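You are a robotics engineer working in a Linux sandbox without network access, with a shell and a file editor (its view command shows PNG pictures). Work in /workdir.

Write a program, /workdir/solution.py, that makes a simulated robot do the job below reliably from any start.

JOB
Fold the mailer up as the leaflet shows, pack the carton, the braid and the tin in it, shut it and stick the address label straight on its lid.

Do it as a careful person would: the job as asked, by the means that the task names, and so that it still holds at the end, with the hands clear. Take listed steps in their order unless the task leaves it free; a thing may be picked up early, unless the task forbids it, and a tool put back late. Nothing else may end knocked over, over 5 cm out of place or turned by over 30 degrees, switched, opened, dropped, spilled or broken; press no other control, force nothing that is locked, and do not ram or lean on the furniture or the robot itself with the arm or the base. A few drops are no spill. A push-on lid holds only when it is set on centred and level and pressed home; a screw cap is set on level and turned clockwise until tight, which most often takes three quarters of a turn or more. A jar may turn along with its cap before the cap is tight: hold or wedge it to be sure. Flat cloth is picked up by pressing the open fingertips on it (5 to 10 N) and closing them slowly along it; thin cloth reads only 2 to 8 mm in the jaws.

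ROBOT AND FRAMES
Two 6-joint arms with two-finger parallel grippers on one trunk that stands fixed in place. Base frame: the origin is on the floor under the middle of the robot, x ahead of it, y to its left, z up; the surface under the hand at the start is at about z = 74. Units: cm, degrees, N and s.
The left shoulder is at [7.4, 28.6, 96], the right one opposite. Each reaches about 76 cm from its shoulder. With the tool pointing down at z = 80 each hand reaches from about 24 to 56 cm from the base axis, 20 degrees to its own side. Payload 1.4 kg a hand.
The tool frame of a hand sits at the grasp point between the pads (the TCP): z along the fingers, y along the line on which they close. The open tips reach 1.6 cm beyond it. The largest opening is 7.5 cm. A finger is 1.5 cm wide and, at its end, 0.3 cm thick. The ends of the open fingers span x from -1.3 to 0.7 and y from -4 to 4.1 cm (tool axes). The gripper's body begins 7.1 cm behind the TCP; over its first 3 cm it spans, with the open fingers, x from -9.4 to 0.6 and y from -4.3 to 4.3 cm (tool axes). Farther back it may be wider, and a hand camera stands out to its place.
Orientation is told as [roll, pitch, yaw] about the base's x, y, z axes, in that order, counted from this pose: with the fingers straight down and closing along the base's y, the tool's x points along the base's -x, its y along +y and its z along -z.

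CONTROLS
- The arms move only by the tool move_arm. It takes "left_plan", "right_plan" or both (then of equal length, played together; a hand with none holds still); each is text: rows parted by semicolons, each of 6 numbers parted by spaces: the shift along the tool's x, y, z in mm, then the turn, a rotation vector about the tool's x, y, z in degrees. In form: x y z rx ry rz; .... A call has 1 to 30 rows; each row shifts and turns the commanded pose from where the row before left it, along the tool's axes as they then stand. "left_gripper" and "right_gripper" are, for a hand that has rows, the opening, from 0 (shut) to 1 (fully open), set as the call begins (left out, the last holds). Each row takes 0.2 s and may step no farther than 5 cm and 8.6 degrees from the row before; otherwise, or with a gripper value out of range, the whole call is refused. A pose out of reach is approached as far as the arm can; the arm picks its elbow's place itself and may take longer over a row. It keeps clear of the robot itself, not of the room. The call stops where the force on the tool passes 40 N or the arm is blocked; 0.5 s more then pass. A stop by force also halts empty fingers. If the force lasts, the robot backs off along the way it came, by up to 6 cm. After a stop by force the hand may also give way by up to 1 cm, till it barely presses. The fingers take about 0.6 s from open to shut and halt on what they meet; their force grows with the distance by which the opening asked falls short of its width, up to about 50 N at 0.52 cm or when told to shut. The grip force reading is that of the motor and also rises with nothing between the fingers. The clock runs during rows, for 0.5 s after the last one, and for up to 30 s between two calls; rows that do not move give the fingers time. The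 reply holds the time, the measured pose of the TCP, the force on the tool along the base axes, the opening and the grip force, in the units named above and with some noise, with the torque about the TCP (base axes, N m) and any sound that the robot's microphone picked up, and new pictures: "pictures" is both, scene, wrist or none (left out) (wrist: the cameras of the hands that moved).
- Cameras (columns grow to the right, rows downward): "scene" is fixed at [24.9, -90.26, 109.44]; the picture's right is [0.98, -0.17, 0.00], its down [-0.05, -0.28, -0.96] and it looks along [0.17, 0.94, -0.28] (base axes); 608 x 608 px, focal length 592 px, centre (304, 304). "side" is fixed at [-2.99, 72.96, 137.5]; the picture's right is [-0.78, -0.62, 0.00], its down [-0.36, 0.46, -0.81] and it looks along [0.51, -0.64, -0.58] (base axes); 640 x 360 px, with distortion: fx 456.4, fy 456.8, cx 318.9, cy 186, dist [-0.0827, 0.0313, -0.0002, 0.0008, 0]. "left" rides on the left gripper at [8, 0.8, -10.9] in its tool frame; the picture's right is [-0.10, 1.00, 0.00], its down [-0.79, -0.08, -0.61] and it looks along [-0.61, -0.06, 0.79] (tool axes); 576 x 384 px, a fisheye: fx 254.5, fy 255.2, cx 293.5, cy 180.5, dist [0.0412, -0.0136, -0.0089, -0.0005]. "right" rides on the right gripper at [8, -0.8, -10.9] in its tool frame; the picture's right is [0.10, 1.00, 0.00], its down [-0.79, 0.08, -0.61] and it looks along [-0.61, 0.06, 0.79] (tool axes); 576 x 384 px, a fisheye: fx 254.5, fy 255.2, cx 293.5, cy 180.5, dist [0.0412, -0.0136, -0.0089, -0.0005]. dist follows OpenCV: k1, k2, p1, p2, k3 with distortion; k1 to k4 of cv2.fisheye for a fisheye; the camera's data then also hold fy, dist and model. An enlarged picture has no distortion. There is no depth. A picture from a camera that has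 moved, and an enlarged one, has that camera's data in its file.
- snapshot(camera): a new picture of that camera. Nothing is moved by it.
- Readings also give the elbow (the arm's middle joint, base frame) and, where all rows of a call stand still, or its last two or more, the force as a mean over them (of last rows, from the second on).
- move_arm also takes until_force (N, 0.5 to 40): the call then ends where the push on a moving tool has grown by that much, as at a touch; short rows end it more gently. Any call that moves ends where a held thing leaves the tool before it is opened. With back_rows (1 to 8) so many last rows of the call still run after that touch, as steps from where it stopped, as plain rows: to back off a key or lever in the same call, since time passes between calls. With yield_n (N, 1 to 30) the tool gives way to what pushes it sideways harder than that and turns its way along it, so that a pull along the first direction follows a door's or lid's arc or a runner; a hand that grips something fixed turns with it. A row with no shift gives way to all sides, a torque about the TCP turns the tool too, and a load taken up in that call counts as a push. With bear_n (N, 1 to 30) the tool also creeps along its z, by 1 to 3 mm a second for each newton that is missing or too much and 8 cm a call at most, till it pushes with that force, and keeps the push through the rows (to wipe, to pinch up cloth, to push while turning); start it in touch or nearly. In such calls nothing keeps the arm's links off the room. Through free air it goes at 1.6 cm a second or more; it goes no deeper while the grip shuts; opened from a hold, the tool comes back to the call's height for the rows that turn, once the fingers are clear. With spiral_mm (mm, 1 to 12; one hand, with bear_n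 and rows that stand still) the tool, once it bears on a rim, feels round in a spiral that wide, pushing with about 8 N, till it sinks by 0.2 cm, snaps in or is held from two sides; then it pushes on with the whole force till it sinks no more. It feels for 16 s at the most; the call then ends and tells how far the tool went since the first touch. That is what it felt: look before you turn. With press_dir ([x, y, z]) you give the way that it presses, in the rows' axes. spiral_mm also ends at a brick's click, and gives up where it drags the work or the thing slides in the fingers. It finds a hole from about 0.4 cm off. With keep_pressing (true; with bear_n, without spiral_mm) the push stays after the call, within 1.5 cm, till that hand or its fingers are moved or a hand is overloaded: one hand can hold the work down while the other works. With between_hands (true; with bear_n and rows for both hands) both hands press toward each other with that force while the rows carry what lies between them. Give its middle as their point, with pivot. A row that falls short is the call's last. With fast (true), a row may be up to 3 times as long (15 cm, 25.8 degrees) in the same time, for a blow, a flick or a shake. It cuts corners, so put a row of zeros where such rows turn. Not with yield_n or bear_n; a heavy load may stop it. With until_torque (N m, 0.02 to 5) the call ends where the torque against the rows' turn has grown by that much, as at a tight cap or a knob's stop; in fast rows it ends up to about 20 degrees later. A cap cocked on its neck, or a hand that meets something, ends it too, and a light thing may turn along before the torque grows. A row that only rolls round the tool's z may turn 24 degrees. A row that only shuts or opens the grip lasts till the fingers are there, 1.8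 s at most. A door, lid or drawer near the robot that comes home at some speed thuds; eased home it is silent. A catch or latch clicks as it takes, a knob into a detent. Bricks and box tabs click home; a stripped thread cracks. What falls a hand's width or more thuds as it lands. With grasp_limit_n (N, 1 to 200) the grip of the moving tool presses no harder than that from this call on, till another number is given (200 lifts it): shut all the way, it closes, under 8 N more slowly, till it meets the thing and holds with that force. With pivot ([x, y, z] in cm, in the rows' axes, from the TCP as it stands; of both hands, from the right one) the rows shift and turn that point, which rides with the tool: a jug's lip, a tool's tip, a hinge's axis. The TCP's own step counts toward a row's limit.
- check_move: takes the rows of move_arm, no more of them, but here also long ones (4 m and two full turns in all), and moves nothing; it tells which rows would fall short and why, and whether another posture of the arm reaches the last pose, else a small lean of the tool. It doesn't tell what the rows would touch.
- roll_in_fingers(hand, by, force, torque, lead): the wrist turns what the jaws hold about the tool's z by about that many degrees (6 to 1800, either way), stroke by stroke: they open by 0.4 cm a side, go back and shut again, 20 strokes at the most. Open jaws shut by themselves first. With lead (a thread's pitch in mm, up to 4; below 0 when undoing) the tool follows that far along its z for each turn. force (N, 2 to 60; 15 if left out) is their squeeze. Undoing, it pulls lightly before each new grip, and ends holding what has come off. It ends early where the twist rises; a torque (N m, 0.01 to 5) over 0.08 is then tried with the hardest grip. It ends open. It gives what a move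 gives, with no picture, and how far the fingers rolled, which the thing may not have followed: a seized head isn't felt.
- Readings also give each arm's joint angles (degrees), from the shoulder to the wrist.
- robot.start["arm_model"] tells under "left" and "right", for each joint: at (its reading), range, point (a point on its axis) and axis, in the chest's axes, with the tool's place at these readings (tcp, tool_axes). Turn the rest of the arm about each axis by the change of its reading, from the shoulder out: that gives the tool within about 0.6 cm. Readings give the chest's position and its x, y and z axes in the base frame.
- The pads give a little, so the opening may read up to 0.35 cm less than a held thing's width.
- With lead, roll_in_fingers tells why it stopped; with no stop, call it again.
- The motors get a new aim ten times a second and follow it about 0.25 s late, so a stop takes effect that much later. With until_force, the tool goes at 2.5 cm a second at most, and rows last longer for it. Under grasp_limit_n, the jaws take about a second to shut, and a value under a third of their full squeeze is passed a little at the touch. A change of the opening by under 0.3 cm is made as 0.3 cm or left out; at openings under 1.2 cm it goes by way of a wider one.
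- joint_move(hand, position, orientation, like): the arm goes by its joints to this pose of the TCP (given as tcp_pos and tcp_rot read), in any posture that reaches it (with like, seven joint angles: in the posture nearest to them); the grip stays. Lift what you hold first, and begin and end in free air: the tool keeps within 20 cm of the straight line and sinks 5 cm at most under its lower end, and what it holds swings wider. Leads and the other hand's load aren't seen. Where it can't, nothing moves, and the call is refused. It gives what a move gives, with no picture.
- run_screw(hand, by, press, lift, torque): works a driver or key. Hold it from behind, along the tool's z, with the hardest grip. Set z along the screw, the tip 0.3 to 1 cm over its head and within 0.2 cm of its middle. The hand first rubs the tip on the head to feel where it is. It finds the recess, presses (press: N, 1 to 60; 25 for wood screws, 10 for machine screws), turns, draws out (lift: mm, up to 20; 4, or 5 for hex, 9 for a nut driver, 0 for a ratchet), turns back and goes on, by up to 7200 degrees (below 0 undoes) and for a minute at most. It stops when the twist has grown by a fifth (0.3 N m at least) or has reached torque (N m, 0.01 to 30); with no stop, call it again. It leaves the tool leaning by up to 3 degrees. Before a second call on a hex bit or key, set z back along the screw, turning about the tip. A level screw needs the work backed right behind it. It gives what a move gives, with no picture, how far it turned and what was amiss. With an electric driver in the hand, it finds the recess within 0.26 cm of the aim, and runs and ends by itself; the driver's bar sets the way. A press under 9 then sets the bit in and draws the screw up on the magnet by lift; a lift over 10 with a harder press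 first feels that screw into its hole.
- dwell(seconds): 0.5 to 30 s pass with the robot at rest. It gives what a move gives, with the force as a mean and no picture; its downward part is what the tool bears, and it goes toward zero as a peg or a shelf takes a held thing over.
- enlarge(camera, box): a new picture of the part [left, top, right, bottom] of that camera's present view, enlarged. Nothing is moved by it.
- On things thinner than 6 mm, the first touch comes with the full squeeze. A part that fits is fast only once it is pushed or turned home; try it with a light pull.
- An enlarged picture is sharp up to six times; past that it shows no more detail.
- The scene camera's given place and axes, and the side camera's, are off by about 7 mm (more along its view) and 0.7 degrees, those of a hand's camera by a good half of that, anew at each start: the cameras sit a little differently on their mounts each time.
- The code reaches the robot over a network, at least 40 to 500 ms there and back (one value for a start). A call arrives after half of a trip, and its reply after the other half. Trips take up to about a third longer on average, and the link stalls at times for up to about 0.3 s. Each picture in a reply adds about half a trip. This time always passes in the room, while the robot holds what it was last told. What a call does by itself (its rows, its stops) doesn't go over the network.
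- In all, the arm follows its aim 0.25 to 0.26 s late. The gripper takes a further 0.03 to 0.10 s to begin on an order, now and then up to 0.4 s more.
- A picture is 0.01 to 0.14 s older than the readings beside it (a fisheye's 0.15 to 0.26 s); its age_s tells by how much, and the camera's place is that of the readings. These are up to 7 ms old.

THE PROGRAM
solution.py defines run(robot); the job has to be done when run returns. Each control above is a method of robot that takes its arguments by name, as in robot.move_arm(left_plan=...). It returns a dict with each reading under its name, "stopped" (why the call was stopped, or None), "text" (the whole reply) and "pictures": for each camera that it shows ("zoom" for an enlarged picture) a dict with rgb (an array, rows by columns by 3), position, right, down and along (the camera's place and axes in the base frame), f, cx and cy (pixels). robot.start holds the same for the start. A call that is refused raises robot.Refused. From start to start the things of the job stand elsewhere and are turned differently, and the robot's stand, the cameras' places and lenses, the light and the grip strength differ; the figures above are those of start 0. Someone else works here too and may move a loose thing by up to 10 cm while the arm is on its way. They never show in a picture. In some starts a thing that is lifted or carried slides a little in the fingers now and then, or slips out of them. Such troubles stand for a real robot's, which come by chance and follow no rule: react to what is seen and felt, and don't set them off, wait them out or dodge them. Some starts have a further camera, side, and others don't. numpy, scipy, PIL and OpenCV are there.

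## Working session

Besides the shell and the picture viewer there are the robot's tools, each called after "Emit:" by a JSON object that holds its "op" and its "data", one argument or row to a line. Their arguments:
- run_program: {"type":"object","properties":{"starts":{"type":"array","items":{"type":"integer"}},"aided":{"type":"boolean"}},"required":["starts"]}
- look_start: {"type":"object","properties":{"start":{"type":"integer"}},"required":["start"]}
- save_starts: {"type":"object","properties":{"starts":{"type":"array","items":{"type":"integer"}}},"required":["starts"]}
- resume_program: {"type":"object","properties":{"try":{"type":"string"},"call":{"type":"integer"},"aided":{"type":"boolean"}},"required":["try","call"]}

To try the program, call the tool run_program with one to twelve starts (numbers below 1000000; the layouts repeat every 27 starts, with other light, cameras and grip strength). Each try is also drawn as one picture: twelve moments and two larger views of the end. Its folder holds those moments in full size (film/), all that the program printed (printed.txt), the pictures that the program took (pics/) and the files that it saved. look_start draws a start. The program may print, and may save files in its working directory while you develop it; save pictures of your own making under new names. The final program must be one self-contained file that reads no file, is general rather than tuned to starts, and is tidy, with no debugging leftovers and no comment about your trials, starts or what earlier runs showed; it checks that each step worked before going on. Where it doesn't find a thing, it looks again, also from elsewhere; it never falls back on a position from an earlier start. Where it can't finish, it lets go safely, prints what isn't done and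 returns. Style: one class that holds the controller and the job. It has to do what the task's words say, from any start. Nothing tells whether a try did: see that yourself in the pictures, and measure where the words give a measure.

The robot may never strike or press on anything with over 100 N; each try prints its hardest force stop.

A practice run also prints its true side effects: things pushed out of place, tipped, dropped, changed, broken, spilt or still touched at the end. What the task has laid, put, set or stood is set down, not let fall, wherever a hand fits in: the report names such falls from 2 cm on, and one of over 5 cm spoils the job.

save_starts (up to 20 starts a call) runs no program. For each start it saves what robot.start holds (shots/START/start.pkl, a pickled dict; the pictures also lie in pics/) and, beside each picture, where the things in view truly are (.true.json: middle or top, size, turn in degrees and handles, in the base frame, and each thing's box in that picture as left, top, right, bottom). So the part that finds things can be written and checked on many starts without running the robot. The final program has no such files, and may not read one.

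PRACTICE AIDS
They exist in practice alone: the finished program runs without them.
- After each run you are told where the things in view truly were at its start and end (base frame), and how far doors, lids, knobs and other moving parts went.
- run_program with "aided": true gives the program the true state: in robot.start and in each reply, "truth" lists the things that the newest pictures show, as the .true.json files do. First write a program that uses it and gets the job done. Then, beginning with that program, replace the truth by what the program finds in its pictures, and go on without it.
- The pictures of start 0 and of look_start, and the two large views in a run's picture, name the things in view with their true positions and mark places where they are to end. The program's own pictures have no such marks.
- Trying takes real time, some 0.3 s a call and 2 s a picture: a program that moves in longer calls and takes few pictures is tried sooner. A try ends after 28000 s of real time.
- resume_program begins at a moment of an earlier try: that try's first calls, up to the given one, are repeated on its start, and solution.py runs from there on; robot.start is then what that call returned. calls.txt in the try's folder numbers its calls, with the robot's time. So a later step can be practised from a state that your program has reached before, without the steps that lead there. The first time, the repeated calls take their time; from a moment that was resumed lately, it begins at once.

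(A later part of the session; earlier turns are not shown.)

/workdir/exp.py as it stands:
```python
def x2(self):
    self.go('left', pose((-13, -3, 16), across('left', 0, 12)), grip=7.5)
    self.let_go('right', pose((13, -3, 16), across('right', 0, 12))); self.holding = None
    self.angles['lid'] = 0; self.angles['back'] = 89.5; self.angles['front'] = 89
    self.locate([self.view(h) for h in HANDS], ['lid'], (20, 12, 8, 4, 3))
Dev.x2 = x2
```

View /workdir/v/m.png

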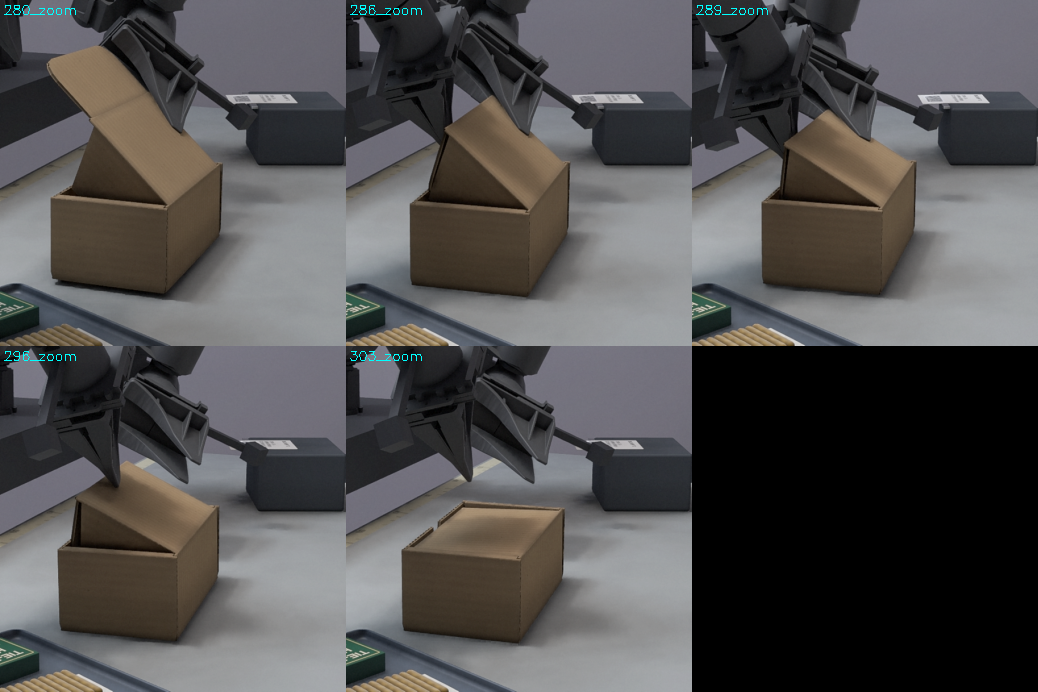

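```bash
cd /workdir; ls; wc -l src/*.py devh.py exp.py mock.py; cat stages.txt; echo; cat stages0.txt; echo; cat b.sh
```

```text
b.sh
blank0.py
cal7.pkl
core0.py
core1.py
devh.py
dv.py
exp.py
fing.py
fit0.py
fit1.py
fit2.py
fit3.py
geo.py
head7.py
lg.sh
lr.sh
mock.py
ov.py
pics
runs
shots
show.py
solution.py
src
st1.py
st2.py
st3.py
stages.txt
stages0.txt
start0
t.py
tools_list.py
v
zs.sh
  375 src/0_head.py
  298 src/1_core.py
  107 src/2_drag.py
  251 src/3_fold.py
   90 src/5_lid.py
    0 src/9_tail.py
   68 devh.py
    6 exp.py
  127 mock.py
 1322 total
look_around; square_up; crease_back_ear('right'); crease_back_ear('left'); stand_front_wall; crease_front_ear('left'); crease_front_ear('right'); raise_back_wall; roll_side('right'); lock_side('right'); change_hands; roll_side('left'); lock_side('left'); x2; crease_wings; shut_lid

look_around; square_up; crease_back_ear('right'); crease_back_ear('left'); stand_front_wall; crease_front_ear('left'); crease_front_ear('right'); raise_back_wall; roll_side('right'); lock_side('right'); change_hands; roll_side('left'); lock_side('left')

#!/bin/bash
# ./b.sh "stage; stage(args)"  -> dev solution.py
cd /workdir; cat src/[0-8]_*.py devh.py exp.py > solution.py
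python3 - "$1" >> solution.py <<'P'
import sys
print('def run(robot): stages(robot,%r)'%[('job.'+s.strip() if '(' in s else s.strip()) for s in sys.argv[1].split(';')])
P
python3 -c "import solution"
```

```bash
cd /workdir; cat src/0_head.py
```

```text
"""Folds a roll-end mailer, packs three things in it, shuts it and labels it.

Units are cm, degrees and N. Most poses are given in the mailer's frame: u to the right along
its length, v toward the lid, z up from the table.
"""
import re

import cv2
import numpy as np
from scipy import ndimage
from scipy.optimize import least_squares
from scipy.spatial.transform import Rotation

HANDS = ('left', 'right')
SIDE = {'left': -1, 'right': 1}
OTHER = {'left': 'right', 'right': 'left'}
U, V, Z = np.eye(3)
TABLE = 74.0
CARD = 0.3

# The arms: the joints that move, their stiffness (N m/rad), and what is expected of their
# errors (six joint offsets, the camera mount's shift and turn, the sag of four joints).
JOINTS = [0, 1, 3, 4, 5, 6]
STIFFNESS = np.array([200, 250, 200, 18, 14, 12.])
USUAL_ERRORS = np.r_[np.zeros(12), .05, .18, .38, .45]
ERROR_SPREAD = np.r_[[1.3] * 6, [.35] * 6, .02, .04, .1, .1]
OPENING = 7.5
TIP = 1.6
# Edges of an open finger as its camera sees them: two ends, the way out, points along it.
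FINGER_EDGES = [((-1.01, 3.75, 1), (-3.2, 3.75, -2.2), (0, -1, 0), 10),
                ((.7, 4, 1.2), (.7, 4.375, -.9), (0, 1, 0), 7),
                ((.7, 4.648, -1.8), (.7, 5.77, -4.5), (0, 1, 0), 7),
                ((.7, 3.85, 1.33), (.7, 3.95, 1.33), (0, 0, 1), 3)]

# The mailer's creases and its height when folded.
WALL, EAR, OUTER, LID, WING, TUCK = 5.15, 9.0, 9.33, 12.41, 8.19, 22.33
HEIGHT = 7.46


def cutting_pattern():
    """Each panel's parent, a point on its crease, the crease's axis and its outline when flat."""
    def whole(half):
        return half + [(-u, v) for u, v in half[::-1]]

    ear = [(9, 5.45), (13.4, 5.45), (13.65, 5.7), (13.65, 10.7), (11, 12.15), (9, 12.2)]
    panels = {
        'base': (None, (0, 0), U, whole([(9.33, -5.15), (9.33, 5.15)])),
        'front': ('base', (0, -WALL), -U, whole([(9, -5.15), (9, -12.4), (1.1, -12.4), (.95, -11.85),
                                                 (.4, -11.42)])),
        'back': ('base', (0, WALL), U, whole([(9, 5.15), (9, 12.41)])),
        'lid': ('back', (0, LID), U, whole([(8.19, 12.41), (8.19, 22.33)])),
        'tuck': ('lid', (0, TUCK), U, whole([(7.7, 22.33), (7.7, 27), (7.45, 28), (6.7, 28.75), (5.7, 29)]))}
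    for hand, g in SIDE.items():
        for name, parent, crease, outline in (
                ('front ear', 'front', EAR, [(u, -v) for u, v in ear]),
                ('back ear', 'back', EAR, ear),
                ('outer', 'base', OUTER, [(9.33, -5.3), (16.64, -5.3), (16.64, 5.3), (9.33, 5.3)]),
                ('top', f'{hand} outer', 16.64, [(16.64, -4.9), (17.3, -4.9), (17.3, 4.9), (16.64, 4.9)]),
                ('inner', f'{hand} top', 17.3, [(17.3, -4.9), (24.3, -4.65), (24.3, -.9), (24.6, -.8),
                                                (24.6, .8), (24.3, .9), (24.3, 4.65), (17.3, 4.9)]),
                ('wing', 'lid', WING, [(8.19, 12.6), (9.6, 12.85), (11, 13.5), (12.7, 14.9), (14.45, 16.8),
                                       (14.45, 19.5), (8.19, 21.5)])):
            panels[f'{hand} {name}'] = (parent, (g * crease, 0), -g * V, [(g * u, v) for u, v in outline])
    return panels


PANELS = cutting_pattern()


# ---------------------------------------------------------------- geometry

def unit(a):
    a = np.asarray(a, float)
    return a / np.linalg.norm(a, axis=-1, keepdims=True)


def spin(vector):
    """The rotation matrix of a rotation vector in degrees."""
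    return cv2.Rodrigues(np.radians(np.asarray(vector, float)))[0]


def spin_of(matrix):
    return Rotation.from_matrix(matrix).as_rotvec(degrees=True)


def cos(angle):
    return np.cos(np.radians(angle))


def sin(angle):
    return np.sin(np.radians(angle))


def frame_of(place):
    """Origin and axes of a frame that lies on the table at (x, y, yaw)."""
    return np.array([place[0], place[1], TABLE]), spin(Z * place[2])


def pose(point, axes, part=(0, 0, TIP), push=(0, 0, 0)):
    """The TCP's place, axes and wrench that put a part of the tool at a point, pushing there."""
    arm = axes @ np.asarray(part, float)
    return np.asarray(point, float) - arm, axes, np.r_[push, np.cross(arm, push)]


def across(hand, tilt=0, pitch=0):
    """Tool axes with the jaws closing along u, the wrist leaning to its own side and to the robot."""
    return spin(V * SIDE[hand] * tilt) @ spin(U * pitch) @ np.array([[0, -1, 0], [-1, 0, 0], [0, 0, -1.]])


def along(hand, tilt=0, pitch=0):
    """The same with the jaws closing along v and the camera on the hand's own side."""
    g = SIDE[hand]
    return spin(U * pitch) @ spin(V * g * tilt) @ np.diag([g, -g, -1.])


def tip_for(pitch):
    """The corner of the shut fingertips that is lowest when the hand is pitched back."""
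    return np.array([.7 * np.clip(pitch / 5, 0, 1), 0, TIP])


def arc(crease, out, upright, gap, corner=0):
    """Gives poses in which the outer finger's pad works on a flap, at an angle and a radius from its crease.

    The flap lies along `out`; `upright` are the tool's axes with the jaws closing that way.
    """
    crease, out = np.asarray(crease, float), np.asarray(out, float)

    def at(angle, radius, tilt, inward=0, onward=0, down=0, up=0, gap=gap):
        ray, ahead = out * cos(angle) + Z * sin(angle), Z * cos(angle) - out * sin(angle)
        return pose(crease + radius * ray + up * Z, spin(np.cross(Z, out) * tilt) @ upright,
                    (corner, np.sign(upright[:, 1] @ out) * gap / 2, TIP), onward * ahead - inward * ray - down * Z)
    return at


def lifted(target, shift):
    return target[0] + shift, target[1], np.zeros(6)


def panel_frames(angles):
    """Rotation and shift of every panel from where it lies flat, given the creases' angles."""
    frames = {None: (np.eye(3), Z * CARD / 2)}
    for name, (parent, crease, axis, _) in PANELS.items():
        fold, crease = spin(axis * angles.get(name, 0)), np.r_[crease, 0]
        turn, shift = frames[parent]
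        frames[name] = turn @ fold, shift + turn @ (crease - fold @ crease)
    return frames


def rim(outline, step=.5):
    """Points round an outline, each with a second one ahead of it and a third outside it."""
    corners = np.c_[outline, np.zeros(len(outline))]
    sense = np.sign(np.cross(corners, np.roll(corners, -1, 0))[:, 2].sum())
    points = []
    for a, b in zip(corners, np.roll(corners, -1, 0)):
        count, ahead = max(1, int(np.linalg.norm(b - a) / step)), unit(b - a) * .05
        for p in a + np.outer((np.arange(count) + .5) / count, b - a):
            points.append((p, p + ahead, p + sense * np.cross(ahead, Z)))
    return np.array(points)


RIMS = {name: rim(panel[3]) for name, panel in PANELS.items()}
BLANK = np.concatenate(list(RIMS.values()))[::4, 0, :2] @ [1, 1j]


def mailer_rims(place, angles):
    origin, axes = frame_of(place)
    frames = panel_frames(angles)
    return {name: (points @ frames[name][0].T + frames[name][1]) @ axes.T + origin
            for name, points in RIMS.items()}


# ---------------------------------------------------------------- pictures

def project(view, points):
    x, y, z = np.moveaxis((points - view['position']) @ view['axes'].T, -1, 0)
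    if view.get('model') == 'fisheye':
        radius = np.hypot(x, y) + 1e-9
        angle = np.arctan2(radius, z)
        scale = angle * np.polyval(np.r_[view['dist'][::-1], 1], np.minimum(angle, 1.4) ** 2) / radius
    else:
        scale = 1 / np.maximum(z, 1e-3)
    return np.stack([x * scale * view['f'] + view['cx'], y * scale * view.get('fy', view['f']) + view['cy']], -1)


def sample(image, pixels, outside=np.nan):
    flat = np.clip(pixels, -9, 9999).astype(np.float32).reshape(pixels.shape[0], -1, 2)
    values = cv2.remap(image, flat[..., 0], flat[..., 1], cv2.INTER_LINEAR, borderValue=[outside] * 3)
    return values.reshape(pixels.shape[:-1] + image.shape[2:])


def make_view(picture):
    """A picture with its camera's axes as a matrix, its brightness and its likeness to brown card."""
    rgb = cv2.GaussianBlur(picture['rgb'].astype(np.float32), (0, 0), .7)
    return dict(picture, rgb=rgb, position=np.array(picture['position'], float),
                axes=np.array([picture[k] for k in ('right', 'down', 'along')], float),
                light=rgb.mean(-1), brown=(rgb[..., 0] - rgb[..., 2]) / (rgb.sum(-1) + 60))


def nudged(view, change):
    """The view with its camera shifted and turned."""
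    return dict(view, position=view['position'] + change[:3], axes=view['axes'] @ spin(change[3:6]).T)


def cover(view, rims):
    """The pixels that the panels cover."""
    mask = np.zeros(view['light'].shape, np.uint8)
    for points in rims.values():
        outline = np.round(np.clip(project(view, points[:, 0]), -2000, 2000) * 8).astype(np.int32)
        cv2.fillPoly(mask, [outline], 1, cv2.LINE_8, 3)
    return mask.astype(np.float32)


def edge_pixels(view, points):
    """Where rim points fall in a picture, and the way out of the rim there."""
    pixel, ahead, out = np.moveaxis(project(view, points), 1, 0)
    normal = unit(ahead - pixel + 1e-9)[:, ::-1] * [1, -1]
    return pixel, normal * np.sign(((out - pixel) * normal).sum(1))[:, None]


def against_table(view, rims):
    """Tells for all rim points whether they show against the background rather than against card."""
    pixel, normal = edge_pixels(view, np.concatenate(list(rims.values())))
    beyond = pixel[:, None] + np.array([2.5, 4, 6])[:, None] * normal[:, None]
    return sample(cover(view, rims), beyond, 1).max(1) < .3


def find_edges(view, field, points, reach, least):
    """Looks across each rim point for the steepest drop of a field, where nothing dark hides it."""
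    pixel, normal = edge_pixels(view, points)
    steps = np.arange(-reach - 4, reach + 4.01, .5)
    line = pixel[:, None] + steps[:, None] * normal[:, None]
    values, light = sample(field, line), sample(view['light'], line)
    drop = np.nan_to_num(ndimage.correlate1d(values, np.r_[np.ones(4), 0, -np.ones(4)] / 4, axis=1))
    drop[:, 8:-8] *= light[:, 16:] > .5 * light[:, :-16]
    best = 8 + np.argmax((drop * (1 - .3 * (steps / (reach + 1)) ** 2))[:, 8:-8], 1)
    a, b, c = (drop[np.arange(len(best)), best + k] for k in (-1, 0, 1))
    distance = steps[best] + .5 * np.clip(.5 * (a - c) / (a - 2 * b + c - 1e-9), -1, 1)
    return pixel + distance[:, None] * normal, normal, b > least


def fit_edges(model, fields, spread, reaches, least, wanted=None):
    """Fits the numbers x so that the rims of model(x), a list of (view, rim points), lie on edges.

    Returns x, how well it is known (its information matrix) and which rim points met an edge.
    """
    spread = np.asarray(spread, float)
    x = np.zeros(len(spread))
    for reach in reaches:
        found = [find_edges(view, field, points, reach, least) for (view, points), field in zip(model(x), fields)]
        pixel, normal, seen = (np.concatenate(part) for part in zip(*found))
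        if wanted:
            seen &= wanted(x)

        def misfit(x):
            now = np.concatenate([project(view, points[:, 0]) for view, points in model(x)])
            return ((now - pixel) * normal).sum(1)[seen]

        scatter = max(.5, reach / 5)
        slope = np.array([(misfit(x + e) - misfit(x)) * 1e3 for e in np.eye(len(x)) / 1e3]).T
        for _ in range(4):
            off = misfit(x)
            weighted = slope.T / (scatter ** 2 + off ** 2)
            known = weighted @ slope + np.diag(spread ** -2)
            x = x - np.linalg.solve(known, weighted @ off + x / spread ** 2)
    seen[seen] = np.abs(misfit(x)) < 1.3
    return x, known, seen


def camera_from_blank(view, place, reaches=(30, 30, 20, 12, 8, 4, 3)):
    """Corrects a view's camera so that it shows the flat blank at the given place."""
    rims = mailer_rims(place, {})
    points = np.concatenate(list(rims.values())) + Z * CARD / 2
    change, known, seen = fit_edges(lambda x: [(nudged(view, x), points)], [view['brown']], [1] * 3 + [3.5] * 3,
                                    reaches, .05, lambda x: against_table(nudged(view, x), rims))
    view = nudged(view, change)
    return view, known, seen.sum(), seen.sum() / max(1, (against_table(view, rims) & clear(view, points)).sum())


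def clear(view, points):
    """Which rim points lie in the picture, away from the dark hands and other dark things."""
    light = sample(cv2.erode(view['light'], np.ones((7, 7))), project(view, points[:, :1]), 0)[:, 0]
    return light > .4 * np.percentile(view['light'], 85)


def top_view(view, field, origin, shape, step, height=0):
    """A field as seen from straight above; rows go along the base's x, columns along its y."""
    x, y = np.indices(shape) * step
    return sample(field, project(view, np.stack([x + origin[0], y + origin[1], 0 * x + TABLE + height], -1)))


def blank_seen_at(view):
    """The place (x, y, yaw) at which the flat blank best matches one picture."""
    origin, shape = (-10, -70), (110, 141)
    brown, light = (top_view(view, view[k], origin, shape, 1) for k in ('brown', 'light'))
    bright = light > .4 * np.percentile(view['light'], 85)
    middle = brown[25:75, 35:105][bright[25:75, 35:105]]
    grey, card = np.percentile(middle, [15, 90])
    evidence = np.where(bright, np.clip((brown - grey) / (card - grey) * 2 - 1, -1, 1), 0).astype(np.float32)
    best = -np.inf, None
    for yaw in range(-180, 180, 3):
        shadow = np.zeros((69, 69), np.uint8)
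        for panel in PANELS.values():
            outline = np.array(panel[3]) @ spin(Z * yaw)[:2, :2].T + 34
            cv2.fillPoly(shadow, [np.round(outline[:, ::-1] * 8).astype(np.int32)], 1, cv2.LINE_8, 3)
        template = 2 * shadow.astype(np.float32) - cv2.dilate(shadow, np.ones((7, 7)))
        _, score, _, (column, row) = cv2.minMaxLoc(cv2.matchTemplate(evidence, template, cv2.TM_CCORR))
        if score > best[0]:
            best = score, np.array([origin[0] + row + 34, origin[1] + column + 34, yaw], float)
    return best[1]


def mount_from_fingers(view):
    """How far a hand camera sits from its given place, from the outline of the open fingers."""
    points = []
    for a, b, out, count in FINGER_EDGES:
        for p in np.linspace(a, b, count):
            finger = np.array([p, p + .05 * unit(np.subtract(b, a)), p + .05 * np.array(out)])
            points += [finger, finger * [1, -1, 1]]
    tcp, axes = view['tool']
    view = dict(view, position=axes.T @ (view['position'] - tcp), axes=view['axes'] @ axes)
    change, known, seen = fit_edges(lambda x: [(nudged(view, x), np.array(points))], [-view['light']], [.35] * 6,
                                    (14, 10, 5, 3, 2.5), 12)
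    return change, known, seen.mean()


def own_hand(view):
    """The pixels in which a hand camera sees its own gripper."""
    tcp, axes = view['tool']
    mask = np.zeros(view['light'].shape, np.uint8)
    finger = np.array([(.7, 0, TIP), (-.6, 0, TIP), (.7, .6, 0), (-9.4, 0, -5.2), (-9.4, 1.5, -6.3), (.7, 2.3, -5.3),
                       (.7, 0, -6.3)]) + V * view['gap'] / 2
    palm = np.array([(x, y, z) for x in (.7, -9.4) for y in (-6, 0, 6) for z in (-6.3, -12)])
    for part in (finger, finger * [1, -1, 1], palm):
        cv2.fillConvexPoly(mask, cv2.convexHull(project(view, tcp + part @ axes.T).astype(np.int32)), 1)
    return cv2.dilate(mask, np.ones((13, 13))) > 0


def card_evidence(view):
    """Per pixel +1 for card, -1 for table, and 0 where a hand or something dark is seen."""
    grey, card = view['browns']
    evidence = np.clip((view['brown'] - grey) / (card - grey) * 2 - 1, -1, 1)
    return evidence * ((view['light'] > .3 * np.percentile(view['light'], 85)) & ~own_hand(view))


def likeliest(views, place, angles, name, candidates):
    """The angle of one crease that best explains where the pictures show card."""
    evidence = [card_evidence(view) for view in views]
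    scores = [sum((cover(view, rims) * seen).sum() for view, seen in zip(views, evidence))
              for rims in (mailer_rims(place, {**angles, name: angle}) for angle in candidates)]
    return candidates[int(np.argmax(scores))]


def table_colour(view, place):
    """The colour of the table round the flat blank."""
    blank = cover(view, mailer_rims(place, {}))
    ring = cv2.dilate(blank, np.ones((25, 25))) > cv2.dilate(blank, np.ones((7, 7)))
    return np.median(view['rgb'][ring & (view['light'] > .4 * np.percentile(view['light'], 85))], 0)


def slate_things(views, place):
    """The outlines, on the table, of the slate-blue things: the tray and the label feeder."""
    origin, shape, step = np.array([17, -70]), (120, 280), .5
    blue = dark = plain = 0
    for view in views:
        rgb = np.where(own_hand(view)[..., None], np.nan, cv2.blur(view['rgb'], (3, 3)))
        colour = top_view(view, rgb, origin, shape, step, .5) / table_colour(view, place)
        light = colour.mean(-1)
        bluish = (colour[..., 2] > 1.1 * colour[..., 0]) & (light > .15) & (light < .9)
        blue, dark, plain = blue + bluish, dark + (light < .3), plain + (~bluish & (light > .45))
    mask = cv2.morphologyEx((blue > plain).astype(np.uint8), cv2.MORPH_OPEN, np.ones((3, 3)))
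    mask = cv2.morphologyEx(cv2.dilate(mask, np.ones((17, 17))) & (blue + dark > plain), cv2.MORPH_OPEN, np.ones((3, 3)))
    mask = cv2.morphologyEx(mask, cv2.MORPH_CLOSE, np.ones((5, 5)))
    outlines = cv2.findContours(mask, cv2.RETR_EXTERNAL, cv2.CHAIN_APPROX_SIMPLE)[0]
    hulls = [cv2.convexHull(outline)[:, 0, ::-1] * step + origin for outline in outlines]
    return [hull for hull in hulls if 40 < cv2.contourArea(hull.astype(np.float32)) < 700]
```

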